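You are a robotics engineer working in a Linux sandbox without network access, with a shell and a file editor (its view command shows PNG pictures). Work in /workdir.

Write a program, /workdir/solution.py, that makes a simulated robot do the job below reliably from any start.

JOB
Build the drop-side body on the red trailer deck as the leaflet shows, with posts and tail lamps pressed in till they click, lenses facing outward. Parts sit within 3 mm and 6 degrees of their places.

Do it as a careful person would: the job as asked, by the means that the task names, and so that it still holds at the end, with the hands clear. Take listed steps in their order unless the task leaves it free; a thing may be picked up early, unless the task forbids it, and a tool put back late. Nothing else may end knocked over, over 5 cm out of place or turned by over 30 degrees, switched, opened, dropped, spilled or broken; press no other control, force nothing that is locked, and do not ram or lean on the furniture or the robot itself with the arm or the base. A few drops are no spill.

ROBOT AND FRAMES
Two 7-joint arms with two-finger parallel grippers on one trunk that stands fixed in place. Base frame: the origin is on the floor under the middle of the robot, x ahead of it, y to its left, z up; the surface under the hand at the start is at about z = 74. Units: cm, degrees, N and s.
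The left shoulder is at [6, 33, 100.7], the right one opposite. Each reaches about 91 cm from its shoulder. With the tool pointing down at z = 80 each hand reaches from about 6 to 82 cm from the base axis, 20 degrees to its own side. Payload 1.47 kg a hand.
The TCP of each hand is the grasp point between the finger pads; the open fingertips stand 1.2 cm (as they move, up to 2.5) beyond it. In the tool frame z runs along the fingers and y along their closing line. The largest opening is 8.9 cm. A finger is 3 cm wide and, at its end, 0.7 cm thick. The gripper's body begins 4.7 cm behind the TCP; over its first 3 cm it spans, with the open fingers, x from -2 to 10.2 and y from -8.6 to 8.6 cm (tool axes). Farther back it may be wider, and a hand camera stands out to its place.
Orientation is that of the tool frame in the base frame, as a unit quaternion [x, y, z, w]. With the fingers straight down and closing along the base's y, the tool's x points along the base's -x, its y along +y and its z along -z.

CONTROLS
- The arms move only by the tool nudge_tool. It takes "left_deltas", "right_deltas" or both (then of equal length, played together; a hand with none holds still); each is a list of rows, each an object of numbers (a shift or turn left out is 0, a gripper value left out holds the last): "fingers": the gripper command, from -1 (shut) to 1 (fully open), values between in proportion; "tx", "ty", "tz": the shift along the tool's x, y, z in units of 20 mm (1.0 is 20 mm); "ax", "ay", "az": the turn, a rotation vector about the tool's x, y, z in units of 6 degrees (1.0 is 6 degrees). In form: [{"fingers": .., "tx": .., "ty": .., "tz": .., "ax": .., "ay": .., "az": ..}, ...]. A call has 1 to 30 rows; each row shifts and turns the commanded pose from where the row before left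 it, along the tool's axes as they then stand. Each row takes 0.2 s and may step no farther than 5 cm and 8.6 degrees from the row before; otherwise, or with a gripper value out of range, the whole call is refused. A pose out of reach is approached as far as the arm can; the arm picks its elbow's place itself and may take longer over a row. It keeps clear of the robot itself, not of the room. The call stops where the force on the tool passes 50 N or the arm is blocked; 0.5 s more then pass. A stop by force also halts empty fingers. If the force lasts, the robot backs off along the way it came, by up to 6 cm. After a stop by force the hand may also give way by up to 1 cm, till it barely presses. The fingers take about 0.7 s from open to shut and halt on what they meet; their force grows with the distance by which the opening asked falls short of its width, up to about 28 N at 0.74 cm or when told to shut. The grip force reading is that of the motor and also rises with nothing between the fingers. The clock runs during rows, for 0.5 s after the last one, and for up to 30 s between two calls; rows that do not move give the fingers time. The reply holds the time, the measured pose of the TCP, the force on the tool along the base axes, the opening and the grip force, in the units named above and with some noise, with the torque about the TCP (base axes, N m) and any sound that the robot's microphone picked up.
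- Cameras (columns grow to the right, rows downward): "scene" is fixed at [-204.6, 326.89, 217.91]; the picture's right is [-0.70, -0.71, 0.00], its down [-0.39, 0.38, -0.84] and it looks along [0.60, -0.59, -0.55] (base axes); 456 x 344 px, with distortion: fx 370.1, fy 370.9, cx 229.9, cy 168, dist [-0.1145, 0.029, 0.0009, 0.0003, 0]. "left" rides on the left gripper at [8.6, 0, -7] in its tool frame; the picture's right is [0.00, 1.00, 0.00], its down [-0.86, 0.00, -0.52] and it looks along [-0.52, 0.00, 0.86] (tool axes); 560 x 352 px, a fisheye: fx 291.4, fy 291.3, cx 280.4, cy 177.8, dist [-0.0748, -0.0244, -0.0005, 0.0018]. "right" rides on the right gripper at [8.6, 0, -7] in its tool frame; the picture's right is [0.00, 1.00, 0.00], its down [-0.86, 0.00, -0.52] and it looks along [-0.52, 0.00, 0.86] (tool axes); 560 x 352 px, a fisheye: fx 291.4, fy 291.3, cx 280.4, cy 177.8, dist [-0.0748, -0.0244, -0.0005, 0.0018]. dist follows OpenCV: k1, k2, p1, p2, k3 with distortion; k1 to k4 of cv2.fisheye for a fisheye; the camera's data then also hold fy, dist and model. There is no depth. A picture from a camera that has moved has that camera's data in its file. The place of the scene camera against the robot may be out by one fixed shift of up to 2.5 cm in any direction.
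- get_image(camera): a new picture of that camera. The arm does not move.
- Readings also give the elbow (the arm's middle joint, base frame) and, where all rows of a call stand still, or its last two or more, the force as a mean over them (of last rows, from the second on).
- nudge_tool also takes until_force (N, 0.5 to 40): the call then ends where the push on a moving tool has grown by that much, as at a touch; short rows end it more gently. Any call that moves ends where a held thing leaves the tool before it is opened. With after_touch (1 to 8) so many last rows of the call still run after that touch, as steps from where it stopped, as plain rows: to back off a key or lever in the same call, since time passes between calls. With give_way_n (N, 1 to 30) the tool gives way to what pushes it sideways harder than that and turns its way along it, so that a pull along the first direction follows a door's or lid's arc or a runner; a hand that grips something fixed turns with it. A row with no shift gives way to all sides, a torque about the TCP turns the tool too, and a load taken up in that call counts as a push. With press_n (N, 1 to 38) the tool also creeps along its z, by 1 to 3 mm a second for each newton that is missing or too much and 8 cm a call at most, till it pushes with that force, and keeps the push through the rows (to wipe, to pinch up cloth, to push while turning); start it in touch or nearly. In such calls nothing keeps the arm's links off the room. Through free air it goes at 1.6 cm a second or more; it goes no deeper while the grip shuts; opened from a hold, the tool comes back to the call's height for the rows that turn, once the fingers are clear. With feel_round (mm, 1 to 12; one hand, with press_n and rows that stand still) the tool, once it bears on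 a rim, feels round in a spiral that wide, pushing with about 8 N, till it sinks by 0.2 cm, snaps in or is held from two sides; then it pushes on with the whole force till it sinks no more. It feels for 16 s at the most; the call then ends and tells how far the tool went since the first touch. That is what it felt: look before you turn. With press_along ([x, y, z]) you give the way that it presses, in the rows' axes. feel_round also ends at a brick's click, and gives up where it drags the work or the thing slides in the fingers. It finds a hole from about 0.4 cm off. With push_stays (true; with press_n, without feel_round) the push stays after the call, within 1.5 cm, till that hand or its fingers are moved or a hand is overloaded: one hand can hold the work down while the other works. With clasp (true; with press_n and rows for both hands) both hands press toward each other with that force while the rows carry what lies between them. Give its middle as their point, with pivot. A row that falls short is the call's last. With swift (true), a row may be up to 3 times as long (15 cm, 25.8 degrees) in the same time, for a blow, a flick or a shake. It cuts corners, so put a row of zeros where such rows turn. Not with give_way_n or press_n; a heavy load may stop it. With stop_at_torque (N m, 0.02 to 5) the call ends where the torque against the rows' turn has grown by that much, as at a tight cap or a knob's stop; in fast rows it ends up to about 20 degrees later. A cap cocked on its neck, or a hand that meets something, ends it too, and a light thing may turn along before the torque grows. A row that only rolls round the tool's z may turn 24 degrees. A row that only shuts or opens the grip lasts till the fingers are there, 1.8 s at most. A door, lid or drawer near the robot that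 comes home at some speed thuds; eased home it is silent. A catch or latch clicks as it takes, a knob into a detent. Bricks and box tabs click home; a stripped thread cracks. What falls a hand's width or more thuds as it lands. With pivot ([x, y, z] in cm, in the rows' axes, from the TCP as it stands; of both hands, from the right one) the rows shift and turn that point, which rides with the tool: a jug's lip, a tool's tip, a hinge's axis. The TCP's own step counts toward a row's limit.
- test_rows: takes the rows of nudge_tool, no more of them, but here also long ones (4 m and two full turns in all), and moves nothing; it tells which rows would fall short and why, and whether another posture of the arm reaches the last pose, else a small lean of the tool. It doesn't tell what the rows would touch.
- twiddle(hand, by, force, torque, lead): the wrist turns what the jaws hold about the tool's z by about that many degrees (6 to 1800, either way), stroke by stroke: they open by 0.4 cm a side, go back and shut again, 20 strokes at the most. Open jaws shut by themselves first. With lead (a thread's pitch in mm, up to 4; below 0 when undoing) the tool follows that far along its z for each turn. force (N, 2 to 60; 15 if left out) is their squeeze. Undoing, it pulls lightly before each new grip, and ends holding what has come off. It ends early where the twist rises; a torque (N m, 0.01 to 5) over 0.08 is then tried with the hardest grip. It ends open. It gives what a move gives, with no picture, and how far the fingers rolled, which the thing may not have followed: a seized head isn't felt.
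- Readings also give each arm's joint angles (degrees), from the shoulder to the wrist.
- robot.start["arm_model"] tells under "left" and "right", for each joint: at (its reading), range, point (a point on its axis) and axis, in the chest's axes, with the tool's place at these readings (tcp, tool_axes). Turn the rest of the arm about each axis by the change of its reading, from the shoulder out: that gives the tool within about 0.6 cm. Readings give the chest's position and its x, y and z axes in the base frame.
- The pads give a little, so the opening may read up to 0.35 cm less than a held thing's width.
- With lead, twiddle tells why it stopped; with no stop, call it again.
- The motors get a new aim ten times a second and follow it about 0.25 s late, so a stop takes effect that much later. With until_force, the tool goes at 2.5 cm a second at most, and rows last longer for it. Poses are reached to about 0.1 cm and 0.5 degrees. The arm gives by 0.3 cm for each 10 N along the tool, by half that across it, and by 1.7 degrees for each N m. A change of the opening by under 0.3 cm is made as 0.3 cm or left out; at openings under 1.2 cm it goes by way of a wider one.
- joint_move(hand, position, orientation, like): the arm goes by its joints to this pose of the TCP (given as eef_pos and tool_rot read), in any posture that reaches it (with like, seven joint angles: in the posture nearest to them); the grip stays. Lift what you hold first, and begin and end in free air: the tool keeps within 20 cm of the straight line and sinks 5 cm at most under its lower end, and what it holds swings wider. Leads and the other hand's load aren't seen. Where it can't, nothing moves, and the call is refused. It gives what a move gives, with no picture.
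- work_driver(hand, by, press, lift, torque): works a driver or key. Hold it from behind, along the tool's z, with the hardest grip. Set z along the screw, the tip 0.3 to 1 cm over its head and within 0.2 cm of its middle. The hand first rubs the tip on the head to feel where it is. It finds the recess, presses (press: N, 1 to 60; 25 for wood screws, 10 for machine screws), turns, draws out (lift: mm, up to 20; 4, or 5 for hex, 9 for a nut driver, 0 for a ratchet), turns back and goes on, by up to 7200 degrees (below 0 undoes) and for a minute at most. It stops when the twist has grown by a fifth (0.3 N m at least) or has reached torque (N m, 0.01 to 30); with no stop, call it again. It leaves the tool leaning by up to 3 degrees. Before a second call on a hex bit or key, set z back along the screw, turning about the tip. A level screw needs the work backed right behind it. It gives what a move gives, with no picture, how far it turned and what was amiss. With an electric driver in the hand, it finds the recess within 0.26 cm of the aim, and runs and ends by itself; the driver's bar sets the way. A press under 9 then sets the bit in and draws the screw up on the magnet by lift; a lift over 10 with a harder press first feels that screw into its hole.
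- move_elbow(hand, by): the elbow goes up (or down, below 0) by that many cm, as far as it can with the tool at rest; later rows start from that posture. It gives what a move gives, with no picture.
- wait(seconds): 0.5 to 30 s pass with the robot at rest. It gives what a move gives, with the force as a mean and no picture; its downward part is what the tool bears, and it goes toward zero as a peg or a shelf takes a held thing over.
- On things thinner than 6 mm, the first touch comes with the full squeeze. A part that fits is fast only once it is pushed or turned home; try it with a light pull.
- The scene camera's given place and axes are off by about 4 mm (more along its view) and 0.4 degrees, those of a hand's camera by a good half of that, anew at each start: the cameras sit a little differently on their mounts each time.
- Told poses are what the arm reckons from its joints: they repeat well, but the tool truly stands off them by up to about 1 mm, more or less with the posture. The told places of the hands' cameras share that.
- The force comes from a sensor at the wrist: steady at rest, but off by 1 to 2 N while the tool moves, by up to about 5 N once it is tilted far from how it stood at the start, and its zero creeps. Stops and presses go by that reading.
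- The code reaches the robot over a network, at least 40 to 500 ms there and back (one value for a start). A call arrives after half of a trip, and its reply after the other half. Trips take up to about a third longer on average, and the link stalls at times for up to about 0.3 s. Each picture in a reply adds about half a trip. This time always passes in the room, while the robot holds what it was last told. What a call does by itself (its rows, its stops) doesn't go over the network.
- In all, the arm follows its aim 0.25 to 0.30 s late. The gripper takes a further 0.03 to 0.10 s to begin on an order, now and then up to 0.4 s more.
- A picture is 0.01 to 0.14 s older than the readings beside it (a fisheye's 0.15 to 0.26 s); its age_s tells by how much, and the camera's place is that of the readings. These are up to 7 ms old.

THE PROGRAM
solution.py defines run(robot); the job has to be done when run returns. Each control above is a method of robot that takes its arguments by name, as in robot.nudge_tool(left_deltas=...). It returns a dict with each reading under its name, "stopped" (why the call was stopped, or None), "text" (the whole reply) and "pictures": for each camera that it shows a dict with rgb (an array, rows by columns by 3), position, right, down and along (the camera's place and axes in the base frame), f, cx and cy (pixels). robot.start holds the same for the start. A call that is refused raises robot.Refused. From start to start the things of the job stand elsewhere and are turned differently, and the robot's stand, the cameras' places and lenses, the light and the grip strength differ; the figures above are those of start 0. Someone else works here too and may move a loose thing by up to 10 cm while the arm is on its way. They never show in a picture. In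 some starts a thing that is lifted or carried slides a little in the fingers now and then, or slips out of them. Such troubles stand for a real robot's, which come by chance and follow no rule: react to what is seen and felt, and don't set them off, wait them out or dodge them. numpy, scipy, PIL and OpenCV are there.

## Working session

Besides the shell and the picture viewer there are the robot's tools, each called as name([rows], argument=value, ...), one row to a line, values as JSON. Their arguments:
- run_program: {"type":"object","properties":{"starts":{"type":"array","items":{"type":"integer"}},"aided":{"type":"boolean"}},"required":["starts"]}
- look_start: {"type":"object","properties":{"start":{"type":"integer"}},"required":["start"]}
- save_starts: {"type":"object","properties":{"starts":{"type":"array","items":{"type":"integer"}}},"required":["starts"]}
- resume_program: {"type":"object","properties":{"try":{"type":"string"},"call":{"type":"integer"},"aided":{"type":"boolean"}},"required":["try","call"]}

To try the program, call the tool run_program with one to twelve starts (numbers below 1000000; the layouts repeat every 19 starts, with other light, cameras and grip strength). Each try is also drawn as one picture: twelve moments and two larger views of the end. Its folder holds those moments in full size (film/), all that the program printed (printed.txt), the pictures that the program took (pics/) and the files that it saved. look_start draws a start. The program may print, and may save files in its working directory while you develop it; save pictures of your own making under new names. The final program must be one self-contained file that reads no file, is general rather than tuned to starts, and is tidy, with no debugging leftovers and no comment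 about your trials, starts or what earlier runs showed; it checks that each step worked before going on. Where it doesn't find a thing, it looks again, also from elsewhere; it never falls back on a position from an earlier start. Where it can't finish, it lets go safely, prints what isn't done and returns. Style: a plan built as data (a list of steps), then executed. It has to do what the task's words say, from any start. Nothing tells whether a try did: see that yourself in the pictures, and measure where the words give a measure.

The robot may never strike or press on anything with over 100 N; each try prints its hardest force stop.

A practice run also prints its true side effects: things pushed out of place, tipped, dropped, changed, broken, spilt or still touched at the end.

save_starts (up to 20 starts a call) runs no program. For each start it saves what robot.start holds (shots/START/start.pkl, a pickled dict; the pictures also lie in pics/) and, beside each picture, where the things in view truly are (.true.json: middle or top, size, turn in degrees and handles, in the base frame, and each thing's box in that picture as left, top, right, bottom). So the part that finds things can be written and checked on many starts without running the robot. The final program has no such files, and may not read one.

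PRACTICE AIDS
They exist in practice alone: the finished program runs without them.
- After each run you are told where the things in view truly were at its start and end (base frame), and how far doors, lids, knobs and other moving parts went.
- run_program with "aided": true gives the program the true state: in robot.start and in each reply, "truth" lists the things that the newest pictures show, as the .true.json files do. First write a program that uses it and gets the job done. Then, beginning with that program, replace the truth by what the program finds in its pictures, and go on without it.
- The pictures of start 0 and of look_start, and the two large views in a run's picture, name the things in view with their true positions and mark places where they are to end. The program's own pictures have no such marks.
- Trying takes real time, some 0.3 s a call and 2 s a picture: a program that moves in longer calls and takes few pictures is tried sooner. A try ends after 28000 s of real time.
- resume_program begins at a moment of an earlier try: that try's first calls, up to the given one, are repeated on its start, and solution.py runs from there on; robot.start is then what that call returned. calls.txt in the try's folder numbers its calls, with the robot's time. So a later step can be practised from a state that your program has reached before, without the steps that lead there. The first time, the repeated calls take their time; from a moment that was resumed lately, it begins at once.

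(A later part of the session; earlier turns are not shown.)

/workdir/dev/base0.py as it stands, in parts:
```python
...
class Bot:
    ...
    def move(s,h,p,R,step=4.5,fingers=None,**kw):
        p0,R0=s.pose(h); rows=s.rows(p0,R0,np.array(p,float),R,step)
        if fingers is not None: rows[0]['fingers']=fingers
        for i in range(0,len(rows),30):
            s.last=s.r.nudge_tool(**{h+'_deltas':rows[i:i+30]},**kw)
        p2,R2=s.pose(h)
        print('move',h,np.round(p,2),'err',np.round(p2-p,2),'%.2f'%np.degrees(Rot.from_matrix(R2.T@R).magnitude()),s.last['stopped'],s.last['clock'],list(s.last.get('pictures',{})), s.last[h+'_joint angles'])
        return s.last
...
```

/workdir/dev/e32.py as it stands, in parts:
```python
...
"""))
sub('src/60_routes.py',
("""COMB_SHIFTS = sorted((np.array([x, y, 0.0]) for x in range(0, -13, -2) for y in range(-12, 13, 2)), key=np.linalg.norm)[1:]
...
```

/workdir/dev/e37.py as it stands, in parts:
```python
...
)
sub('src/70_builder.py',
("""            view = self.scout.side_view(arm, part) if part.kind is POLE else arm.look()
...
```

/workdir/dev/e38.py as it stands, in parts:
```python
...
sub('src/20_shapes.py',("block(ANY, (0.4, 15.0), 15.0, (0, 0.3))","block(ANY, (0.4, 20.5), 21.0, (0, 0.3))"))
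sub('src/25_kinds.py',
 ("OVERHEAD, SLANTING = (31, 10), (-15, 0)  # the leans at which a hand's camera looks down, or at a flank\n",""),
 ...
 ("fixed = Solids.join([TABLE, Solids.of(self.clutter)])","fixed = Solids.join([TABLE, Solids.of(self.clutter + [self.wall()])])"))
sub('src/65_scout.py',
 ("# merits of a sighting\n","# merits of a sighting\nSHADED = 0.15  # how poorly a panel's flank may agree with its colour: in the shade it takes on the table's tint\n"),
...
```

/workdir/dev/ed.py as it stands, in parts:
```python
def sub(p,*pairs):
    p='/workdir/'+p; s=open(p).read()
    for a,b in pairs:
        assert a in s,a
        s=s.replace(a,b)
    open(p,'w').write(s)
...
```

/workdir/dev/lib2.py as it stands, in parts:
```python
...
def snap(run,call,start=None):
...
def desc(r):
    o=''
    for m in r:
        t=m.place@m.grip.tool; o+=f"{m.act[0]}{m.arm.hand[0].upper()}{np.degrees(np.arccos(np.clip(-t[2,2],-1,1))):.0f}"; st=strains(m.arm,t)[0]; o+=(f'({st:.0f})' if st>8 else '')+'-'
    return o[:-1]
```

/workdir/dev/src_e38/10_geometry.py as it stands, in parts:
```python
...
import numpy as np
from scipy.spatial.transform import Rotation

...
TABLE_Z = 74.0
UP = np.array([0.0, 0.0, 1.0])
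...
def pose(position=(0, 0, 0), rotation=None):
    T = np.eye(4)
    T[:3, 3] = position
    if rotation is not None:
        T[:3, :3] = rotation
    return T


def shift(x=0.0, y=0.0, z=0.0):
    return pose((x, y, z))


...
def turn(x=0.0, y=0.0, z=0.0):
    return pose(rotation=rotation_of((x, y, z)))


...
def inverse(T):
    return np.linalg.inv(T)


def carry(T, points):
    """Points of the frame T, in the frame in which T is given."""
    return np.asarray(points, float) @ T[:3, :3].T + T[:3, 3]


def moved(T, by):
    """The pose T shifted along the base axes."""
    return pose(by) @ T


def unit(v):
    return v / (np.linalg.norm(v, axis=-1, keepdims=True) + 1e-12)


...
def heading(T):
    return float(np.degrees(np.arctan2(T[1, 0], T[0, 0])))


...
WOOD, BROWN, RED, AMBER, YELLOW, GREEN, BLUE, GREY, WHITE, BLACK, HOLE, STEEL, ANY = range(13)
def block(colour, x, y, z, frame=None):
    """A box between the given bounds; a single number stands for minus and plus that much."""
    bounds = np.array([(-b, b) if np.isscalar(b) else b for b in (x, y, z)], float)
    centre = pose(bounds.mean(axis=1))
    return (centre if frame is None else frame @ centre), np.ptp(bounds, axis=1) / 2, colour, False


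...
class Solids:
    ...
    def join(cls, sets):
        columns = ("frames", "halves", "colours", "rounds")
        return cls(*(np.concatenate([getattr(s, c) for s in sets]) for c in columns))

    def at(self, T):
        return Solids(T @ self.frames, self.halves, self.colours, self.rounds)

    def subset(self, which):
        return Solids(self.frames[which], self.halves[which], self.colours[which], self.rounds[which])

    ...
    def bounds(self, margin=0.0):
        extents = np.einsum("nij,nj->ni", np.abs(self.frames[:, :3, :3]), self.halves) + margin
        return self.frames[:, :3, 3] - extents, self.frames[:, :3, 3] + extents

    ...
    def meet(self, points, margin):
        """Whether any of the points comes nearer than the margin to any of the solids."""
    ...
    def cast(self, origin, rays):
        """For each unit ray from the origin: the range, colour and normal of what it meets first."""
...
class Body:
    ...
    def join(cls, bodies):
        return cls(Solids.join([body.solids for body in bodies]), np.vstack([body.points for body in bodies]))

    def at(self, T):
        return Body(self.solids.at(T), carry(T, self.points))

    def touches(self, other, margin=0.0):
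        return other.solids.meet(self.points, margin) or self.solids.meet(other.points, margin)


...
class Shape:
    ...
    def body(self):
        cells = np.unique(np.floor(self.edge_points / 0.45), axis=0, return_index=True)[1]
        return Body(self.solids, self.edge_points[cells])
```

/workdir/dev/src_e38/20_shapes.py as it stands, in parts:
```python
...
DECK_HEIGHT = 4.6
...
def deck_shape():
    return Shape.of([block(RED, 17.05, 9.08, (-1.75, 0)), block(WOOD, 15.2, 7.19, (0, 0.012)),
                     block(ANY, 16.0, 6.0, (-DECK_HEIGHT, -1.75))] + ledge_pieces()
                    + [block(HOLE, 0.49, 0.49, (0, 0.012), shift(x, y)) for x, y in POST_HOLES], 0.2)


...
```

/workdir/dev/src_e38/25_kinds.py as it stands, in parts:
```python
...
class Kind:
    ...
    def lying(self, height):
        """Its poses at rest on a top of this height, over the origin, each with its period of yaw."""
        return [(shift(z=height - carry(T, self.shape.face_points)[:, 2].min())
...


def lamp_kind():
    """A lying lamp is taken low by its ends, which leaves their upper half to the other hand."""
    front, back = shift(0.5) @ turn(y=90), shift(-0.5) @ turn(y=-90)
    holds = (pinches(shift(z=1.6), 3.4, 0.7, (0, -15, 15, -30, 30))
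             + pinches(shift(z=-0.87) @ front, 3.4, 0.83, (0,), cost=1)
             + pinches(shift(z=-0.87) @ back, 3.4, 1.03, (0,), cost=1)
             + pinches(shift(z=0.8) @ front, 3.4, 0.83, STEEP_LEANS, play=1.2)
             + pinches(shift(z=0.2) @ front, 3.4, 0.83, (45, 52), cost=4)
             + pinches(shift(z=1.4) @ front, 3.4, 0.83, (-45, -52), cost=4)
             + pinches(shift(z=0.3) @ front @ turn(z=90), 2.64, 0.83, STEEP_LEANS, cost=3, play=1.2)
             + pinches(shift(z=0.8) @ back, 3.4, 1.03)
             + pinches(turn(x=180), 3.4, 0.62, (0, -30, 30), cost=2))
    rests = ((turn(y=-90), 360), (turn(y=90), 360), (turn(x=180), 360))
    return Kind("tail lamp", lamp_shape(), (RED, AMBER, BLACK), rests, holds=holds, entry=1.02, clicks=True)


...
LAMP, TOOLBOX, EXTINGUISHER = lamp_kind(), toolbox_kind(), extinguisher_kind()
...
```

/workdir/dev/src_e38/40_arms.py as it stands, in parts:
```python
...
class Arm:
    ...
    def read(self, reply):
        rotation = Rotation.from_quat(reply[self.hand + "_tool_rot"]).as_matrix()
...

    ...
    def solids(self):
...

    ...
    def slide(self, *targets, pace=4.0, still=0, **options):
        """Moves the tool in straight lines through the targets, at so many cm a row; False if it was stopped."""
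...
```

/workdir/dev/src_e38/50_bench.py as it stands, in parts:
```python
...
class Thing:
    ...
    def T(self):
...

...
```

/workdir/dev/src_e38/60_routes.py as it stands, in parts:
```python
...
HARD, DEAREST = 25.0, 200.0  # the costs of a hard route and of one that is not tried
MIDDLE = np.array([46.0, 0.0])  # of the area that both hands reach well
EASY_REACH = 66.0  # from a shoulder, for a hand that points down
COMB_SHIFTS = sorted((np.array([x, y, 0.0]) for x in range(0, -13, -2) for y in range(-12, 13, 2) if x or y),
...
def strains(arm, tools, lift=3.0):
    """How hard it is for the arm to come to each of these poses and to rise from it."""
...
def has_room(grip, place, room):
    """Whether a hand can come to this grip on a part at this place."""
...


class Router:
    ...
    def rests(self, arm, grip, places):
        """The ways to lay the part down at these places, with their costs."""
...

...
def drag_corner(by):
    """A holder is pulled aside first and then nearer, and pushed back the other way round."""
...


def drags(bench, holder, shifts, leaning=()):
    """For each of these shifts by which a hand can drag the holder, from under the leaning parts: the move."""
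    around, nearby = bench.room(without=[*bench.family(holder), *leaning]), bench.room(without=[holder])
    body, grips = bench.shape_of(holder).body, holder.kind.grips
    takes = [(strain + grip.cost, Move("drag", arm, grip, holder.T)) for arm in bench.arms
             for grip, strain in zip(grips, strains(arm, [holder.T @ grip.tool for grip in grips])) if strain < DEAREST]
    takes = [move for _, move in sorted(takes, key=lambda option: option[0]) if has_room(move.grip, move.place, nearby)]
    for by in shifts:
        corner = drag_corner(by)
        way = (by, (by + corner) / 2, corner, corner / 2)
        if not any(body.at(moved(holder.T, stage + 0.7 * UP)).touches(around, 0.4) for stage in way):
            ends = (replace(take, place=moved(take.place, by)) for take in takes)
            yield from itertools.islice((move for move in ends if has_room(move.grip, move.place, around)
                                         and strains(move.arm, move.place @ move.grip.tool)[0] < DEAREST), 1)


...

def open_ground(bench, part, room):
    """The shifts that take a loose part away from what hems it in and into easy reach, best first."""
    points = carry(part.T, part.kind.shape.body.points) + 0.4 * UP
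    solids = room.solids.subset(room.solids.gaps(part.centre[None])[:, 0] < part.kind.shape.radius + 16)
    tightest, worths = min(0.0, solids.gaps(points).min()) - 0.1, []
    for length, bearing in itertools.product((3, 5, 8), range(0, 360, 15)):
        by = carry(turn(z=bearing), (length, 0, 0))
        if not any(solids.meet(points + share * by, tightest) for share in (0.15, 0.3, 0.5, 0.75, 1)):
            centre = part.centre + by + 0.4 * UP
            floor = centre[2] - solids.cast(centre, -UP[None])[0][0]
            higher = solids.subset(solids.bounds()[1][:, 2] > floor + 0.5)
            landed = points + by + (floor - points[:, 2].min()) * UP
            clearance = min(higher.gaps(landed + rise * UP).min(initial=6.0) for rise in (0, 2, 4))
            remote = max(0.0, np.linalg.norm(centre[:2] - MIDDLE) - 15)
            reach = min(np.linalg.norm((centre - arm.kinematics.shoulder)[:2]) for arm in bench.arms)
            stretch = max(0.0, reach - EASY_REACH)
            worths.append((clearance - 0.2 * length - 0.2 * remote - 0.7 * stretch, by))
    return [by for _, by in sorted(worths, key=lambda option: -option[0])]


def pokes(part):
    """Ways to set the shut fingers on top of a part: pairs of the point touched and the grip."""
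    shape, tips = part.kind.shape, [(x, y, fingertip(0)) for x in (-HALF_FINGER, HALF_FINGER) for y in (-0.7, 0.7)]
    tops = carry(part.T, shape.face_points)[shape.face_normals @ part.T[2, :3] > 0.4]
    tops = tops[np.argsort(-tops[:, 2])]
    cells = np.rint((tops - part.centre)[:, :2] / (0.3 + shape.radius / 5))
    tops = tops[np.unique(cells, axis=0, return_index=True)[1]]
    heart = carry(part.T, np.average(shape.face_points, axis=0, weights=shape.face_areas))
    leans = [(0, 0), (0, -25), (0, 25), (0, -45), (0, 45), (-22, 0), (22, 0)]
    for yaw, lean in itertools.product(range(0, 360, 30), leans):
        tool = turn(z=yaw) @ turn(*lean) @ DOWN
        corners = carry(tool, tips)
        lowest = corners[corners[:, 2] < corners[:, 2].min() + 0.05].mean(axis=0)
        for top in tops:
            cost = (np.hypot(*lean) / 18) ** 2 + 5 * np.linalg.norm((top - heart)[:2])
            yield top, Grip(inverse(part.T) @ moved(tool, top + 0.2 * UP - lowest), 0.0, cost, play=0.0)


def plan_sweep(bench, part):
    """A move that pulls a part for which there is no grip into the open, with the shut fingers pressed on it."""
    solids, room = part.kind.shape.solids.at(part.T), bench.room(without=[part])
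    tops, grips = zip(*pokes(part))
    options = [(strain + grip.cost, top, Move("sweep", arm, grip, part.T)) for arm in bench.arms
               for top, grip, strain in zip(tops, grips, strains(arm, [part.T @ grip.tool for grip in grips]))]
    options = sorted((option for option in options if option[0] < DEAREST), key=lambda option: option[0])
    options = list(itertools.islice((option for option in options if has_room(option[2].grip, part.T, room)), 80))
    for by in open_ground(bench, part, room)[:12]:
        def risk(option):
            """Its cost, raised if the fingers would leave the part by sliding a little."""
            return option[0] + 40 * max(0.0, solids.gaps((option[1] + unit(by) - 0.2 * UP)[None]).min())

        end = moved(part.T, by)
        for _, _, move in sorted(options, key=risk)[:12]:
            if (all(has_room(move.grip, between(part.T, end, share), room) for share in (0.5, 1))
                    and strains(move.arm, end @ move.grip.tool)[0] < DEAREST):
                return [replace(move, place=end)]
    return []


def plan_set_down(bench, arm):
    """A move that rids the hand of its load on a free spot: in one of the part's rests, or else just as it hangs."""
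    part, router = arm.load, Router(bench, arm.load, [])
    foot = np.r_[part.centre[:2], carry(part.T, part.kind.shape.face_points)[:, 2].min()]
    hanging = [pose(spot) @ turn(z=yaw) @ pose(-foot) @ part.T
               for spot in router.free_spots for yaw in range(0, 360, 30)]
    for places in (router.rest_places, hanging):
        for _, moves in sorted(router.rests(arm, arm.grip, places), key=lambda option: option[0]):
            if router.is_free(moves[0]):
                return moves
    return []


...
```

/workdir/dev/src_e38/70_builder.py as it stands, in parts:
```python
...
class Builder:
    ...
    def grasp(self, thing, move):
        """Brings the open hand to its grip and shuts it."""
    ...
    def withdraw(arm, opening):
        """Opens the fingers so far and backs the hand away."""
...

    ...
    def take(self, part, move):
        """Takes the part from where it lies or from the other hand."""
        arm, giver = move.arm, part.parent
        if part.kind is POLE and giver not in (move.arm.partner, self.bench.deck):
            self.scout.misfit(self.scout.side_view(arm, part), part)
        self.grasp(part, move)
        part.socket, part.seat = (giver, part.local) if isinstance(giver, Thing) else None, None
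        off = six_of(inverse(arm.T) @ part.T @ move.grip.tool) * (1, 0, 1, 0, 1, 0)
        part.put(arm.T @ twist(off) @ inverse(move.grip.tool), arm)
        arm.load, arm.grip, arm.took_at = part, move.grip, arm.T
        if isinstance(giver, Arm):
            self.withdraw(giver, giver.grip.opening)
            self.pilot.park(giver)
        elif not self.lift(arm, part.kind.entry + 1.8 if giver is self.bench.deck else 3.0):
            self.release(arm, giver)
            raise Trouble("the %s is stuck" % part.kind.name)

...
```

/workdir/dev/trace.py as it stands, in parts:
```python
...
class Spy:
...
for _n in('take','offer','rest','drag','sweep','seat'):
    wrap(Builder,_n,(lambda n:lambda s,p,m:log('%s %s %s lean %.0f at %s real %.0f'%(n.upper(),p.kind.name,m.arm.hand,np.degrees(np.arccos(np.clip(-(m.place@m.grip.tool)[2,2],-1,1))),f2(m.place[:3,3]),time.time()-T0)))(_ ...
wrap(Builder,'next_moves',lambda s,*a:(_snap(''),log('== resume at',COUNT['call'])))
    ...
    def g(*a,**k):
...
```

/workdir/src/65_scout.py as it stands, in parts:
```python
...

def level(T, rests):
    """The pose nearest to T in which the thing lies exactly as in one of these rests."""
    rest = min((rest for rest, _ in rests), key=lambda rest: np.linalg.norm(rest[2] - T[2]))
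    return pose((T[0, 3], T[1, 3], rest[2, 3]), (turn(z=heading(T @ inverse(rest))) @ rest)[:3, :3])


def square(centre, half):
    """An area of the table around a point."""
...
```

View /workdir/v/a.png

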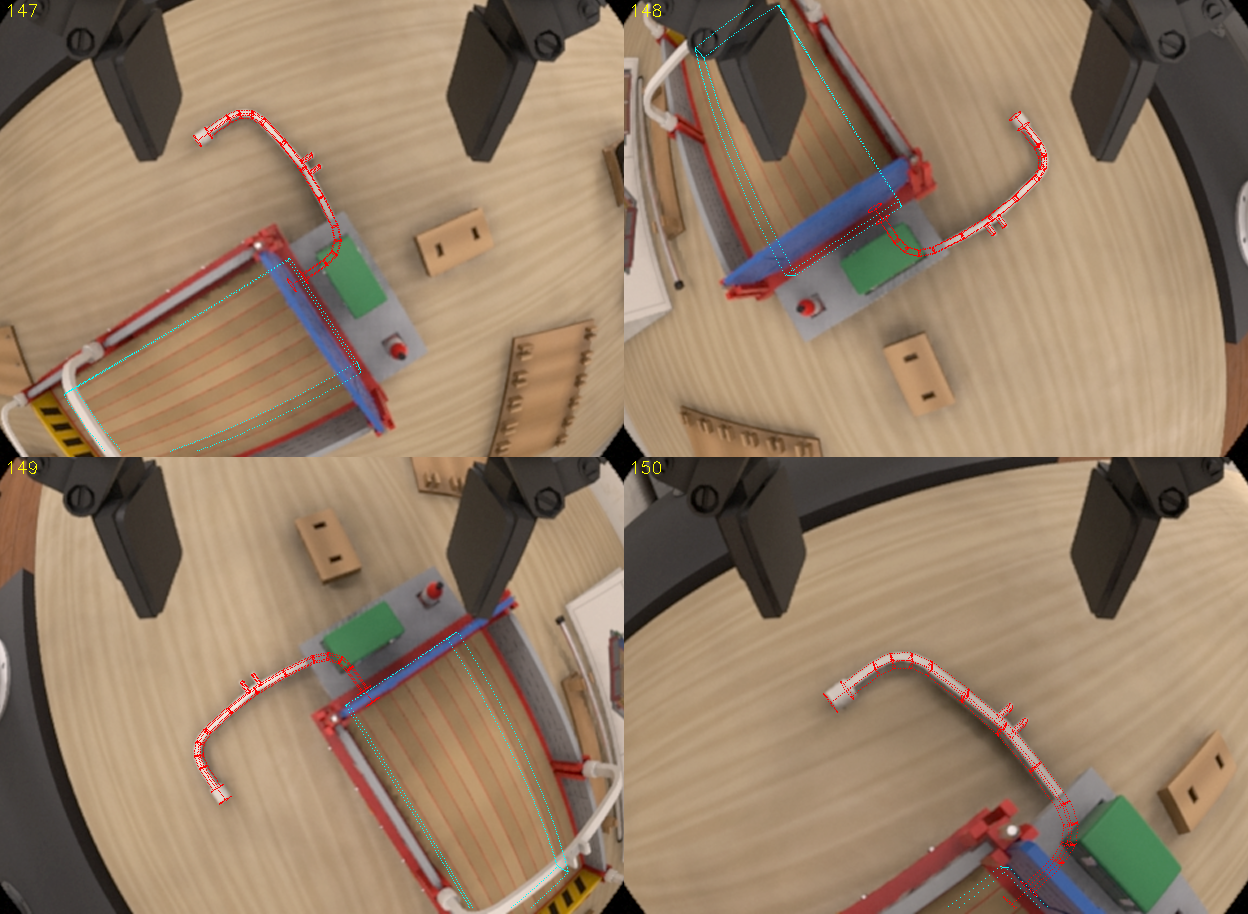

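```bash
cd /workdir/dev; sed -n 120,175p ../src/20_shapes.py; sed -n '/^class Solids/,/^class Shape/p' ../src/10_geometry.py; ls ../runs/048_start128/s_*; cat > y86.py <<'E'
from lib2 import *
import sys
B=snap('048_start128',int(sys.argv[1])); b=B.bench
part=[t for t in b.things if t.kind is LAMP and t.seat is None][0]; print(part.centre,part.lost,b.right_end)
room=b.room(without=[part]); pts=carry(part.T,part.kind.shape.body.points)+.4*UP; G=part.kind.grips; print(len(G))
t0=time.time(); rows=[]
for y in np.arange(-16,-54,-2.):
    r='%4.0f '%y
    for x in np.arange(54,80,2.):
        by=np.array([x,y,0])-part.centre*(1,1,0); T=moved(part.T,by)
        if room.solids.meet(pts+by,-.1): r+='  #'; continue
        n=sum(has_room(g,T,room) for a in b.arms for g,s in zip(G,strains(a,[T@g.tool for g in G])) if s<DEAREST)
        r+='%3d'%n
    print(r)
print(time.time()-t0)
E
OMP_NUM_THREADS=1 python y86.py $(ls ../runs/048_start128/s_* | tail -2 | head -1 | sed 's/.*s_0*//;s/.pkl//')
```

```text
def finger_pieces(opening, shut_to=None):
    """The fingers with their links and the palm; with shut_to, all the room that they sweep in shutting."""
    shut_to = opening if shut_to is None else shut_to
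    tip, inner, outer = fingertip(shut_to), shut_to / 2, opening / 2
    return ([block(BLACK, HALF_FINGER, (inner, outer + 0.7), (tip - 1.6, tip), side) for side in BOTH_SIDES]
            + [block(BLACK, HALF_FINGER, (inner, outer + 1.3), (tip - 4.4, tip - 1.6), side) for side in BOTH_SIDES]
            + [block(BLACK, 1.6, (inner + 0.3, outer + 2.8), (tip - 6.4, tip - 4.4), side) for side in BOTH_SIDES]
            + [block(BLACK, 2.0, outer + 4.3, (-9.0, tip - 6.4))])


def housing_pieces():
    """The gripper's housing, its camera and the wrist."""
    return [block(ANY, 3.6, 5.4, (-17.0, -7.0)), block(ANY, (-5.9, -3.0), 1.8, (-12.0, -7.8)),
            block(ANY, (3.0, 10.9), 2.4, (-10.6, -6.3)), rod(ANY, 4.8, (-30.0, -17.0))]


@lru_cache(maxsize=None)
def hand_body(opening, shut_to=None):
    """The room that a hand needs: itself with a margin that is narrow at the fingers and wider behind them."""
    pieces = finger_pieces(opening, shut_to) + housing_pieces()
    margins = [0.1] * 4 + [0.3] * 2 + [0.6] * (len(pieces) - 6)
    shape = Shape.of([(frame, half + margin, colour, is_round)
                      for (frame, half, colour, is_round), margin in zip(pieces, margins)], 1.0)
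    return Body(shape.solids, np.vstack([shape.edge_points, shape.face_points]))
class Solids:
    """A set of boxes and cylinders, each with a frame, half sizes and a colour."""

    def __init__(self, frames, halves, colours, rounds):
        self.frames, self.halves, self.colours, self.rounds = frames, halves, colours, rounds

    @classmethod
    def of(cls, pieces):
        return cls(*(np.array(column) for column in zip(*pieces)))

    @classmethod
    def join(cls, sets):
        columns = ("frames", "halves", "colours", "rounds")
        return cls(*(np.concatenate([getattr(s, c) for s in sets]) for c in columns))

    def at(self, T):
        return Solids(T @ self.frames, self.halves, self.colours, self.rounds)

    def subset(self, which):
        return Solids(self.frames[which], self.halves[which], self.colours[which], self.rounds[which])

    def gaps(self, points):
        """The signed distance of each point from each solid."""
        local = np.abs((points[None] - self.frames[:, None, :3, 3]) @ self.frames[:, :3, :3])
        if self.rounds.any():
            local[self.rounds, :, 0] = np.hypot(local[self.rounds, :, 0], local[self.rounds, :, 1])
            local[self.rounds, :, 1] = -1e3
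        over = local - self.halves[:, None]
        outside = np.maximum(over, 0)
        return np.sqrt(np.einsum("ijk,ijk->ij", outside, outside)) + np.minimum(over.max(axis=2), 0)

    def bounds(self, margin=0.0):
        extents = np.einsum("nij,nj->ni", np.abs(self.frames[:, :3, :3]), self.halves) + margin
        return self.frames[:, :3, 3] - extents, self.frames[:, :3, 3] + extents

    def fill(self, origin, cell, counts):
        """Which points of a grid lie well inside the solids."""
        filled = np.zeros(counts, bool)
        firsts, ends = (np.clip(np.ceil((bound - origin) / cell), 0, counts).astype(int) for bound in self.bounds())
        for i in np.nonzero((ends > firsts).all(axis=1))[0]:
            cells = np.mgrid[tuple(map(slice, firsts[i], ends[i]))].reshape(3, -1)
            filled[tuple(cells)] |= self.subset([i]).gaps(origin + cells.T * cell)[0] < -0.2
        return filled

    def meet(self, points, margin):
        """Whether any of the points comes nearer than the margin to any of the solids."""
        lows, highs = self.bounds(margin)
        near = ((highs > points.min(axis=0)) & (lows < points.max(axis=0))).all(axis=1)
        if not near.any():
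            return False
        points = points[((points > lows[near].min(axis=0)) & (points < highs[near].max(axis=0))).all(axis=1)]
        return bool(len(points)) and bool((self.subset(near).gaps(points) < margin).any())

    def cast(self, origin, rays):
        """For each unit ray from the origin: the range, colour and normal of what it meets first."""
        offset = self.frames[:, :3, 3] - origin
        radius = np.linalg.norm(self.halves, axis=1)
        along = rays @ offset.T
        ray, solid = np.nonzero(((offset ** 2).sum(axis=1) - along ** 2 < radius ** 2) & (along > -radius))
        axes, half, is_round = self.frames[solid, :3, :3], self.halves[solid], self.rounds[solid]
        start = -np.einsum("nij,ni->nj", axes, offset[solid])
        way = np.einsum("nij,ni->nj", axes, rays[ray])
        way[np.abs(way) < 1e-9] = 1e-9
        enter, leave = (-np.sign(way) * half - start) / way, (np.sign(way) * half - start) / way
        s, w = start[is_round, :2], way[is_round, :2]
        a, b = (w * w).sum(axis=1), (s * w).sum(axis=1)
        root = b * b - a * ((s * s).sum(axis=1) - half[is_round, 0] ** 2)
        spread = np.where(root > 0, np.sqrt(np.abs(root)), -1.0)
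        enter[is_round, :2], leave[is_round, :2] = ((-b - spread) / a)[:, None], ((-b + spread) / a)[:, None]
        near = enter.max(axis=1)
        hits = np.nonzero((near < leave.min(axis=1)) & (near > 0))[0]
        hits = hits[np.argsort(-near[hits])]
        face = enter[hits].argmax(axis=1)
        normal = -np.sign(way[hits]) * np.eye(3)[face]
        curved = is_round[hits] & (face < 2)
        normal[curved] = unit((start[hits] + near[hits, None] * way[hits])[curved] * (1, 1, 0))
        ranges, colours, normals = np.full(len(rays), 1e4), np.full(len(rays), ANY), np.zeros((len(rays), 3))
        ranges[ray[hits]] = near[hits]
        colours[ray[hits]] = self.colours[solid[hits]]
        normals[ray[hits]] = np.einsum("nij,nj->ni", axes[hits], normal)
        return ranges, colours, normals


@dataclass
class Body:
    """Solids with points on their edges, to test for clearance."""
    solids: Solids
    points: np.ndarray

    @classmethod
    def join(cls, bodies):
        return cls(Solids.join([body.solids for body in bodies]), np.vstack([body.points for body in bodies]))

    def at(self, T):
        return Body(self.solids.at(T), carry(T, self.points))

    def touches(self, other, margin=0.0):
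        return other.solids.meet(self.points, margin) or self.solids.meet(other.points, margin)


def spaced(half, step):
    """The middles of equal pieces, about a step long, of the span from -half to half."""
    count = max(1, int(round(2 * half / step)))
    return (np.arange(count) + 0.5) * 2 * half / count - half


def sample_box(half, step):
    """Rows of point, direction and 0 for the edges; rows of point, normal and area for the faces."""
    edges, faces = [], []
    for a, b, c in ((0, 1, 2), (1, 2, 0), (2, 0, 1)):
        for along, sb, sc in itertools.product(spaced(half[a], step), (-1, 1), (-1, 1)):
            row = np.zeros(7)
            row[[a, b, c, 3 + a]] = along, sb * half[b], sc * half[c], 1
            edges.append(row)
        us, vs = spaced(half[b], 2.5 * step), spaced(half[c], 2.5 * step)
        area = 4 * half[b] * half[c] / (len(us) * len(vs))
        for side, u, v in itertools.product((-1, 1), us, vs):
            row = np.zeros(7)
            row[[a, b, c, 3 + a, 6]] = side * half[a], u, v, side, area
            faces.append(row)
    return np.array(edges), np.array(faces)


def sample_rod(half, step):
    """As for a box, with -1 for the rims.  Points on the axis, with the radius, stand for the outline."""
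    radius, length = half[0], half[2]
    edges = [(0, 0, z, 0, 0, 1, radius) for z in spaced(length, step)]
    edges += [(radius * np.cos(a), radius * np.sin(a), z, -np.sin(a), np.cos(a), 0, -1)
              for a in spaced(np.pi, min(step / radius, 0.6)) for z in (-length, length)]
    heights, around = spaced(length, 2.5 * step), spaced(np.pi, 0.8)
    area = 4 * np.pi * radius * length / (len(heights) * len(around))
    faces = [(radius * np.cos(a), radius * np.sin(a), z, np.cos(a), np.sin(a), 0, area)
             for a in around for z in heights]
    faces += [(ring * np.cos(a), ring * np.sin(a), z, 0, 0, np.sign(z), np.pi * radius ** 2 / len(around) / 2)
              for ring in (0.45 * radius, 0.87 * radius) for a in around for z in (-length, length)]
    return np.array(edges, float), np.array(faces, float)


def carry_samples(T, rows):
    return np.c_[carry(T, rows[:, :3]), rows[:, 3:6] @ T[:3, :3].T, rows[:, 6:]]


class Shape:
../runs/048_start128/s_0032.pkl
../runs/048_start128/s_0061.pkl
../runs/048_start128/s_0097.pkl
../runs/048_start128/s_0111.pkl
../runs/048_start128/s_0118.pkl
../runs/048_start128/s_0133.pkl
../runs/048_start128/s_0140.pkl
../runs/048_start128/s_0155.pkl
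../runs/048_start128/s_0162.pkl
../runs/048_start128/s_0176.pkl
../runs/048_start128/s_0183.pkl
../runs/048_start128/s_0198.pkl
../runs/048_start128/s_0205.pkl
../runs/048_start128/s_0220.pkl
../runs/048_start128/s_0227.pkl
../runs/048_start128/s_0242.pkl
../runs/048_start128/s_0249.pkl
../runs/048_start128/s_0264.pkl
../runs/048_start128/s_0271.pkl
../runs/048_start128/s_0286.pkl
../runs/048_start128/s_0293.pkl
../runs/048_start128/s_0308.pkl
../runs/048_start128/s_0315.pkl
../runs/048_start128/s_0330.pkl
[ 63.87 -28.88  74.6 ] True -53.99999999999969
78
 -16   0  #  #  #  #  #  #  #  0  0  0  #  #
 -18   0  0  0  0  0  0  0  0  0  0  0  0  0
 -20   0  0  0  0  0  0  0  0  0  0  0  0  0
 -22   0  0  0  0  0  0  0  0  0  0  0  3  0
 -24   #  #  #  #  0  0  0  0  #  #  #  0  1
 -26   #  #  #  #  0  0  0  0  #  #  #  #  #
 -28   #  #  #  #  0  0  0  #  #  #  #  #  #
 -30   #  #  #  #  0  0  0  #  #  #  #  #  #
 -32   #  #  #  #  0  0  #  #  #  #  #  #  #
 -34   #  #  #  #  0  0  #  #  #  #  #  #  0
 -36   #  #  #  #  0  #  #  #  #  #  #  #  0
 -38   #  #  #  #  0  #  #  #  #  #  #  2  0
 -40   #  #  #  #  0  0  0  #  #  #  #  2  0
 -42   #  #  #  #  2  1  3  3  0  #  4  4  1
 -44   0  0  1  3  3  3  5  3  3  3  2  3  1
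 -46   1  0  2  1  3  3  2  3  3  3  2  2  0
 -48   0  0  0  0  0  0  0  0  1  2  1  1  0
 -50   0  0  0  0  0  0  0  1  2  2  0  0  2
 -52   0  0  0  0  0  0  0  0  0  0  0  0  0
8.50998044013977
```

```bash
cd /workdir; head -22 src/10_geometry.py; cp src/60_routes.py dev/old_routes.py; PYTHONPATH=dev python - <<'E'
from ed import sub
sub('src/20_shapes.py',('block(ANY, 16.0, 6.0, (-DECK_HEIGHT, -1.75))','block(ANY, 13.0, 4.0, (-DECK_HEIGHT, -1.75))'))
lev='''def level(T, rests):
    """The pose nearest to T in which the thing lies exactly as in one of these rests."""
    rest = min((rest for rest, _ in rests), key=lambda rest: np.linalg.norm(rest[2] - T[2]))
    return pose((T[0, 3], T[1, 3], rest[2, 3]), (turn(z=heading(T @ inverse(rest))) @ rest)[:3, :3])


'''
sub('src/65_scout.py',(lev,''))
sub('src/25_kinds.py',('def lamp_kind():',lev+'def lamp_kind():'))
s=open('src/60_routes.py').read()
a=s.index('def open_ground'); b=s.index('def pokes')
new='''class Ground:
    """The surroundings of a loose part, as they bear on pulling it along."""

    SPAN, FAR = 24, 40.0

    def __init__(self, bench, part):
        self.bench, self.part, self.room = bench, part, bench.room(without=[part])
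        self.points = carry(part.T, part.kind.shape.body.points) + 0.4 * UP
        gaps = self.room.solids.gaps(part.centre[None])[:, 0]
        self.solids = self.room.solids.subset(gaps < part.kind.shape.radius + 1.5 * self.SPAN)
        self.tightest = min(0.0, self.solids.gaps(self.points).min()) - 0.1

    def is_blocked(self, by):
        return self.solids.meet(self.points + by, self.tightest)

    def is_covered(self, by):
        """Whether something would hang over the part after this shift."""
        return any(self.solids.meet(self.points + by + rise * UP, self.tightest - 0.2) for rise in np.arange(1, 12, 1.2))

    def shifts(self, lengths):
        """The shifts of these lengths that nothing blocks."""
        for length, bearing in itertools.product(lengths, range(0, 360, 15)):
            by = carry(turn(z=bearing), (length, 0, 0))
            if not any(self.is_blocked(share * by) for share in np.linspace(0, 1, length + 3)[1:]):
                yield by

    def floor(self, by):
        """The height of the top on which the part would lie after this shift."""
        centre = self.part.centre + by + 0.4 * UP
        return centre[2] - self.solids.cast(centre, -UP[None])[0][0]

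    def grips_after(self, by):
        """By how many grips, up to three, the part could be taken after this shift."""
        kind = self.part.kind
        place = level(moved(self.part.T, by), kind.lying(self.floor(by) + 0.04))
        tools = place @ np.array([grip.tool for grip in kind.grips])
        free = (grip for arm in self.bench.arms for grip, strain in zip(kind.grips, strains(arm, tools))
                if strain < HARD and has_room(grip, place, self.room))
        return len(list(itertools.islice(free, 3)))

    @cached_property
    def way_left(self):
        """For each shift in whole cm: how much farther the part has to go from there till it can be taken."""
        span = range(-self.SPAN, self.SPAN + 1)
        shifts = np.array([[(x, y, 0.0) for y in span] for x in span])
        passable = np.array([[self.part.centre[0] + by[0] > TABLE_FRONT and not self.is_blocked(by)
                              and not self.is_blocked(by + 3 * UP) for by in row] for row in shifts])
        left = np.full(passable.shape, self.FAR)
        for i, j in 3 * np.argwhere(passable[::3, ::3]):
            left[i, j] = (self.FAR, 5, 2, 0)[self.grips_after(shifts[i, j])]
        for _ in span:
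            left = np.where(passable, grey_erosion(left, structure=-np.hypot(*np.mgrid[-1:2, -1:2])), self.FAR)
        return left

    def worth(self, by):
        """How well a shift takes the part away from what hems it in, into easy reach and toward a grip."""
        centre, floor = self.part.centre + by, self.floor(by)
        higher = self.solids.subset(self.solids.bounds()[1][:, 2] > floor + 0.5)
        landed = self.points + by + (floor - self.points[:, 2].min()) * UP
        clearance = min(higher.gaps(landed + rise * UP).min(initial=6.0) for rise in (0, 2, 4))
        remote = max(0.0, np.linalg.norm(centre[:2] - MIDDLE) - 15)
        reach = min(np.linalg.norm((centre - arm.kinematics.shoulder)[:2]) for arm in self.bench.arms)
        i, j = np.floor(by[:2]).astype(int) + self.SPAN
        return (clearance - 0.2 * np.linalg.norm(by) - 0.2 * remote - 0.7 * max(0.0, reach - EASY_REACH)
                - self.way_left[i:i + 2, j:j + 2].min())

    def way_out(self, grip):
        """The shift by which a hand with this grip draws the part from under what covers it: a list of one or none."""
        shifts = self.shifts((2, 4, 6, 9, 12, 15)) if self.is_covered(0) else ()
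        uncovering = (by for by in shifts if not self.is_covered(by - unit(by)) and not self.is_covered(by))
        return list(itertools.islice((by for by in uncovering if not any(
            grip.body.at(moved(self.part.T, share * by + 0.2 * UP)).touches(self.room) for share in (0.3, 0.6, 1))), 1))


'''
s=s[:a]+new+s[b:]
open('src/60_routes.py','w').write(s)
sub('src/60_routes.py',
('''    solids, room = part.kind.shape.solids.at(part.T), bench.room(without=[part])
    tops, grips''','''    ground = Ground(bench, part)
    solids, room = part.kind.shape.solids.at(part.T), ground.room
    tops, grips'''),
('for by in open_ground(bench, part, room)[:12]:','for by in sorted(ground.shifts((3, 5, 8)), key=ground.worth, reverse=True)[:12]:'),
('''EASY_REACH = 66.0''','''TABLE_FRONT = 32.0  # no part is pulled nearer than this
EASY_REACH = 66.0'''),
('''        if not any(body.at(moved(holder.T, stage + 0.7 * UP)).touches(around, 0.4) for stage in way):''',
'''        if not any(body.at(moved(hovering, stage)).touches(around, 0.4) for stage in way):'''),
('''    for by in shifts:
        corner = drag_corner(by)''','''    hovering = moved(level(holder.T, holder.kind.lying(TABLE_Z)), 0.7 * UP)
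    for by in shifts:
        corner = drag_corner(by)'''))
sub('src/70_builder.py',
('''        self.grasp(part, move)
        part.socket''','''        self.grasp(part, move)
        way_out = Ground(self.bench, part).way_out(move.grip) if giver is None else []
        part.socket'''),
('''        if isinstance(giver, Arm):
            self.withdraw(giver, giver.grip.opening)''','''        for by in way_out:
            arm.slide(moved(arm.aim, by + 0.2 * UP), pace=0.5, until_force=5)
        if isinstance(giver, Arm):
            self.withdraw(giver, giver.grip.opening)'''))
sub('src/10_geometry.py',('from scipy.spatial.transform import','from scipy.ndimage import grey_erosion\nfrom scipy.spatial.transform import'))
E
grep -n "DECK.shape.solids.subset" src/*.py
cd dev; cat > y87.py <<'E'
from lib2 import *
import re
NEW=dict(plan_sweep=plan_sweep)
src=open('old_routes.py').read(); a=src.index('def open_ground'); b_=src.index('def pokes'); c=src.index('def plan_sweep'); d=src.index('def plan_set_down')
exec(src[a:b_]+src[c:d].replace('def plan_sweep','def old_sweep'))
for arg in sys.argv[1:]:
    run,call=arg.split(':'); B=snap(run,int(call)); b=B.bench
    part=[t for t in b.things if t.kind.entry and t.parent is None and t.seat is None and (t.socket or t.kind.is_long)]
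    part=(part or [t for t in b.things if t.kind is LAMP and t.seat is None])[0]
    o='%s %s %s'%(arg,part.kind.name,part.centre)
    for f in (old_sweep,plan_sweep):
        t0=time.time(); ms=f(b,part); o+=' | %s %s %.0fs'%(desc(ms),ms and (ms[0].place-part.T)[:2,3],time.time()-t0)
    print(o,flush=True)
E
OMP_NUM_THREADS=1 python y87.py 048_start128:133 048_start128:220 048_start128:242 048_start128:264 048_start128:286 &
OMP_NUM_THREADS=1 python y87.py 048_start125:419 048_start125:573 048_start125:603 048_start125:667 ; wait
```

```text
"""Builds the drop-side body on the trailer deck, step by step as the leaflet shows.

PLAN lists the steps: which kind of part goes to which seats of the deck.  Every thing has a model made
of boxes and rods, which serves both to find it in the hand cameras' pictures and to keep clear of it.

  Bench    what is known to be where
  Scout    finds the things, and confirms or corrects their poses before and after every move
  Router   works out the moves that bring a part to its seat
  Pilot    takes a hand from place to place
  Builder  carries out the plan, checks each move and plans anew after a trouble

Lengths are in cm, angles in degrees, forces in N.  A pose is a 4 x 4 matrix.
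"""
import heapq
import itertools
from collections import defaultdict
from contextlib import suppress
from dataclasses import dataclass, replace
from functools import cached_property, lru_cache, partial

import cv2
import numpy as np
src/65_scout.py:141:        others = Solids.join([TABLE, DECK.shape.solids.subset(slice(3)).at(deck.T)])
048_start125:419 headboard [76.75 15.08 76.85] | sL22 [-5.66  5.66] 1s | sL22 [-5.66  5.66] 8s
048_start128:133 tail lamp [ 61.17 -27.85  75.1 ] | sR22 [2.9  0.78] 1s | sR0 [2.12 2.12] 8s
048_start128:220 tail lamp [ 65.53 -26.14  74.6 ] | sR0 [-1.5 -2.6] 1s | sR0 [-2.07 -7.73] 7s
048_start125:573 roof bow [55.6  18.54 74.65] | sL22 [-2.9  -0.78] 2s | sL22 [-2.9  -0.78] 7s
048_start128:242 tail lamp [ 64.48 -28.19  74.6 ] | sR0 [-0.78  2.9 ] 1s | sR0 [-0.78  2.9 ] 8s
048_start125:603 roof bow [53.28 17.88 74.65] | sR22 [-2.12 -2.12] 2s | sR22 [-2.12 -2.12] 7s
048_start128:264 tail lamp [ 64.09 -26.01  74.6 ] | sR0 [ 0. -3.] 1s | sR0 [4.33 2.5 ] 8s
048_start125:667 roof bow [50.9  16.11 74.65] | sR0 [-0.78 -2.9 ] 2s | sR0 [-0.78 -2.9 ] 7s
048_start128:286 tail lamp [ 64.21 -28.27  74.6 ] | sR0 [1.5 2.6] 1s | sR0 [0. 3.] 8s
```

```bash
cd /workdir/dev; cat > y88.py <<'E'
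from lib2 import *
B=snap('048_start128',int(sys.argv[1])); b=B.bench
part=[t for t in b.things if t.kind is LAMP and t.seat is None][0]; print(part.centre,heading(part.T@turn(y=90)))
g=Ground(b,part); W=g.way_left
for j in range(34,2,-1): print('%4.0f '%(part.centre[1]+j-24)+''.join('  .' if w>=40 else '%3.0f'%w for w in W[16:40,j]))
print('     '+''.join('%3.0f'%(part.centre[0]+i-24) for i in range(16,40)))
tops,grips=zip(*pokes(part))
opts=[(s+gr.cost,gr) for a in b.arms for gr,s in zip(grips,strains(a,[part.T@gr.tool for gr in grips])) if s<DEAREST]
opts=[o for o in sorted(opts,key=lambda o:o[0]) if has_room(o[1],part.T,g.room)]; print(len(opts))
for by in sorted(g.shifts((3,5,8)),key=g.worth,reverse=True)[:10]:
    print(by,'%.1f'%g.worth(by),sum(all(has_room(gr,moved(part.T,s*by),g.room) for s in(.5,1)) for _,gr in opts))
E
OMP_NUM_THREADS=1 python y88.py 242 > /tmp/a.txt & OMP_NUM_THREADS=1 python y88.py 264 > /tmp/b.txt; wait; cat /tmp/a.txt /tmp/b.txt
```

```text
[ 64.48 -28.19  74.6 ] -49.1343569454289
 -18   .  .  .  .  .  .  .  .  .  .  .  .  .  .  .  . 11 10 10  9  9  .  .  .
 -19   .  .  .  .  .  .  .  .  .  .  .  .  .  .  .  . 10  9  9  8  8  .  .  .
 -20   .  .  .  .  .  .  .  .  .  .  .  .  .  .  .  . 10  9  8  7  7  .  .  .
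 -21   .  .  .  .  .  .  .  .  .  .  .  .  .  .  .  .  9  8  7  6  6  .  .  .
 -22   .  .  .  .  .  .  .  .  .  .  .  .  .  .  . 10  9  8  7  6  5  .  .  .
 -23   .  .  .  .  .  9  8  7  7  7  8  9 10 11  . 10  .  8  7  6  6  6  .  .
 -24   .  .  .  .  .  8  7  6  6  6  7  8  9  .  .  .  .  .  .  7  7  7  . 10
 -25   .  .  .  .  .  8  7  6  5  6  7  8  9  .  .  .  .  .  .  .  .  8  9 10
 -26   .  .  .  .  .  8  7  6  6  6  7  8  .  .  .  .  .  .  .  .  .  .  . 10
 -27   .  .  .  .  .  9  8  7  7  7  8  9  .  .  .  .  .  .  .  .  .  .  .  .
 -28   .  .  .  .  .  9  9  8  8  8  9  .  .  .  .  .  .  .  .  .  .  .  .  .
 -29   .  .  .  .  . 10 10  9  9  9 10  .  .  .  .  .  .  .  .  .  .  .  .  .
 -30   .  .  .  .  . 11 11 10 10 10  .  .  .  .  .  .  .  .  .  .  .  .  .  .
 -31   .  .  .  .  . 12 12 11 11 11  .  .  .  .  .  .  .  .  .  .  .  .  .  8
 -32   .  .  .  .  . 11 11 11 12 12  .  .  .  .  .  .  .  .  .  .  .  .  .  8
 -33   .  .  .  .  . 10 10 10 11  .  .  .  .  .  .  .  .  .  .  .  .  .  7  7
 -34   .  .  .  .  .  9  9  9 10  .  .  .  .  .  .  .  .  .  .  .  .  .  6  6
 -35   .  .  .  .  .  8  8  8  .  .  .  .  .  .  .  .  .  .  .  .  .  4  5  6
 -36   .  .  .  .  .  7  7  7  .  .  .  .  .  .  .  .  .  .  .  .  .  3  4  5
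 -37   .  .  .  .  .  6  6  6  .  .  .  .  .  .  .  .  .  .  .  .  2  3  4  4
 -38   .  .  .  .  .  5  5  5  .  .  .  .  .  .  .  .  .  .  .  .  2  2  3  4
 -39   .  .  .  .  .  4  4  4  4  .  .  .  .  .  .  .  .  .  .  1  1  1  2  3
 -40   .  .  .  .  .  3  3  3  3  3  4  4  .  .  .  .  .  .  .  1  0  1  2  3
 -41   .  .  .  .  .  2  2  2  2  2  3  4  4  5  .  .  .  .  2  1  1  1  2  3
 -42   .  .  .  .  1  1  1  1  1  1  2  3  3  4  3  2  1  1  1  1  1  1  2  3
 -43   .  .  .  2  1  0  1  1  0  1  2  2  3  3  3  2  1  0  1  1  0  1  2  3
 -44   5  4  3  2  1  1  1  1  1  1  2  2  2  2  2  2  1  1  1  1  1  1  2  3
 -45   4  3  3  3  2  2  2  1  1  1  1  1  1  1  1  1  2  2  2  2  2  2  3  4
 -46   4  3  2  3  3  2  2  1  0  1  1  0  1  1  0  1  2  2  3  3  2  3  4  4
 -47   4  3  3  3  3  3  2  1  1  1  1  1  1  1  1  1  2  3  3  3  3  3  4  5
 -48   5  4  4  4  4  4  3  2  2  2  2  2  2  2  2  2  3  4  4  4  4  4  5  6
 -49   6  5  5  5  5  4  4  3  3  3  3  3  3  3  2  3  4  4  5  5  5  5  6  6
      56 57 58 59 60 61 62 63 64 65 66 67 68 69 70 71 72 73 74 75 76 77 78 79
382
[-0.78  2.9   0.  ] -6.5 257
[0. 3. 0.] -6.7 291
[0.78 2.9  0.  ] -6.7 292
[1.5 2.6 0. ] -7.8 277
[-1.5  2.6  0. ] -8.1 221
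[2.12 2.12 0.  ] -9.7 251
[-2.12  2.12  0.  ] -9.8 170
[-1.29  4.83  0.  ] -9.9 100
[1.29 4.83 0.  ] -10.2 130
[-2.5   4.33  0.  ] -10.6 85
[ 64.09 -26.01  74.6 ] -49.340163888538925
 -16   .  .  .  .  .  .  .  .  .  .  .  .  .  .  .  .  . 10 10  9  .  .  .  .
 -17   .  .  .  .  .  .  .  .  .  .  .  .  .  .  .  .  .  9  9  8  8  .  .  .
 -18   .  .  .  .  .  .  .  .  .  .  .  .  .  .  .  .  .  8  8  7  7  .  .  .
 -19   .  .  .  .  .  .  .  .  .  .  .  .  .  .  .  .  .  7  7  6  6  6  .  .
 -20   .  .  .  .  .  .  .  .  .  .  .  .  .  .  .  .  .  6  6  5  5  5  .  .
 -21   .  .  .  .  .  .  .  .  .  .  .  .  .  .  .  .  7  6  5  4  4  4  .  .
 -22   .  .  .  .  .  .  .  .  .  .  .  .  .  .  .  7  6  5  4  3  3  3  .  .
 -23   .  .  .  .  . 18 17 16 15 14 13 12 11 10  9  8  .  5  4  3  2  3  .  .
 -24   .  .  .  .  .  . 17 16 15 14 13 12 11 10  .  .  .  .  .  3  3  3  4  .
 -25   .  .  .  .  .  . 18 17 16 15 14 13 12  .  .  .  .  .  .  .  .  4  5  6
 -26   .  .  .  .  .  . 18 17 16 15 14 13 13  .  .  .  .  .  .  .  .  .  .  6
 -27   .  .  .  .  .  . 17 17 16 15 14 14  .  .  .  .  .  .  .  .  .  .  .  .
 -28   .  .  .  .  .  . 16 16 17 16 15 15  .  .  .  .  .  .  .  .  .  .  .  .
 -29   .  .  .  .  .  . 15 15 16 16 16  .  .  .  .  .  .  .  .  .  .  .  .  .
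 -30   .  .  .  .  .  . 14 14 15 15 16  .  .  .  .  .  .  .  .  .  .  .  .  .
 -31   .  .  .  .  .  . 13 13 14 14 15  .  .  .  .  .  .  .  .  .  .  .  .  .
 -32   .  .  .  .  .  . 12 12 13 13  .  .  .  .  .  .  .  .  .  .  .  .  .  4
 -33   .  .  .  .  .  . 11 11 12 12  .  .  .  .  .  .  .  .  .  .  .  .  .  4
 -34   .  .  .  .  . 10 10 10 11  .  .  .  .  .  .  .  .  .  .  .  .  .  4  3
 -35   .  .  .  .  .  9  9  9 10  .  .  .  .  .  .  .  .  .  .  .  .  .  4  3
 -36   .  .  .  .  .  8  8  8  .  .  .  .  .  .  .  .  .  .  .  .  .  5  4  3
 -37   .  .  .  .  .  7  7  7  .  .  .  .  .  .  .  .  .  .  .  .  .  4  5  4
 -38   .  .  .  .  .  6  6  6  .  .  .  .  .  .  .  .  .  .  .  .  3  3  4  4
 -39   .  .  .  .  .  5  5  5  5  .  .  .  .  .  .  .  .  .  .  .  2  2  3  4
 -40   .  .  .  .  .  4  4  4  4  4  3  3  .  .  .  .  .  .  .  1  1  1  2  3
 -41   .  .  .  .  .  3  3  3  3  3  3  2  3  3  .  .  .  .  2  1  0  1  2  3
 -42   .  .  .  .  .  2  2  2  2  2  2  2  2  2  2  2  .  3  2  1  1  1  2  3
 -43   .  .  .  .  1  1  1  1  1  1  1  1  1  1  1  1  2  3  3  2  2  2  3  4
 -44   5  4  3  2  1  0  1  1  0  1  1  0  1  1  0  1  2  2  3  3  2  3  4  4
 -45   5  4  3  2  1  1  1  1  1  1  1  1  1  1  1  1  2  3  3  3  3  3  4  5
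 -46   4  3  3  2  1  1  1  2  2  2  1  1  1  1  1  1  2  3  4  4  4  4  5  6
 -47   4  3  2  2  1  0  1  2  2  2  1  0  1  1  0  1  2  3  4  5  5  5  6  5
      56 57 58 59 60 61 62 63 64 65 66 67 68 69 70 71 72 73 74 75 76 77 78 79
490
[6.93 4.   0.  ] -12.7 15
[4.33 2.5  0.  ] -13.9 95
[2.6 1.5 0. ] -14.8 252
[3. 0. 0.] -14.8 248
[2.12 2.12 0.  ] -14.9 203
[4.83 1.29 0.  ] -14.9 83
[-2.07 -7.73  0.  ] -15.2 81
[2.9  0.78 0.  ] -15.3 254
[3.54 3.54 0.  ] -15.6 46
[1.5 2.6 0. ] -16.2 172
```

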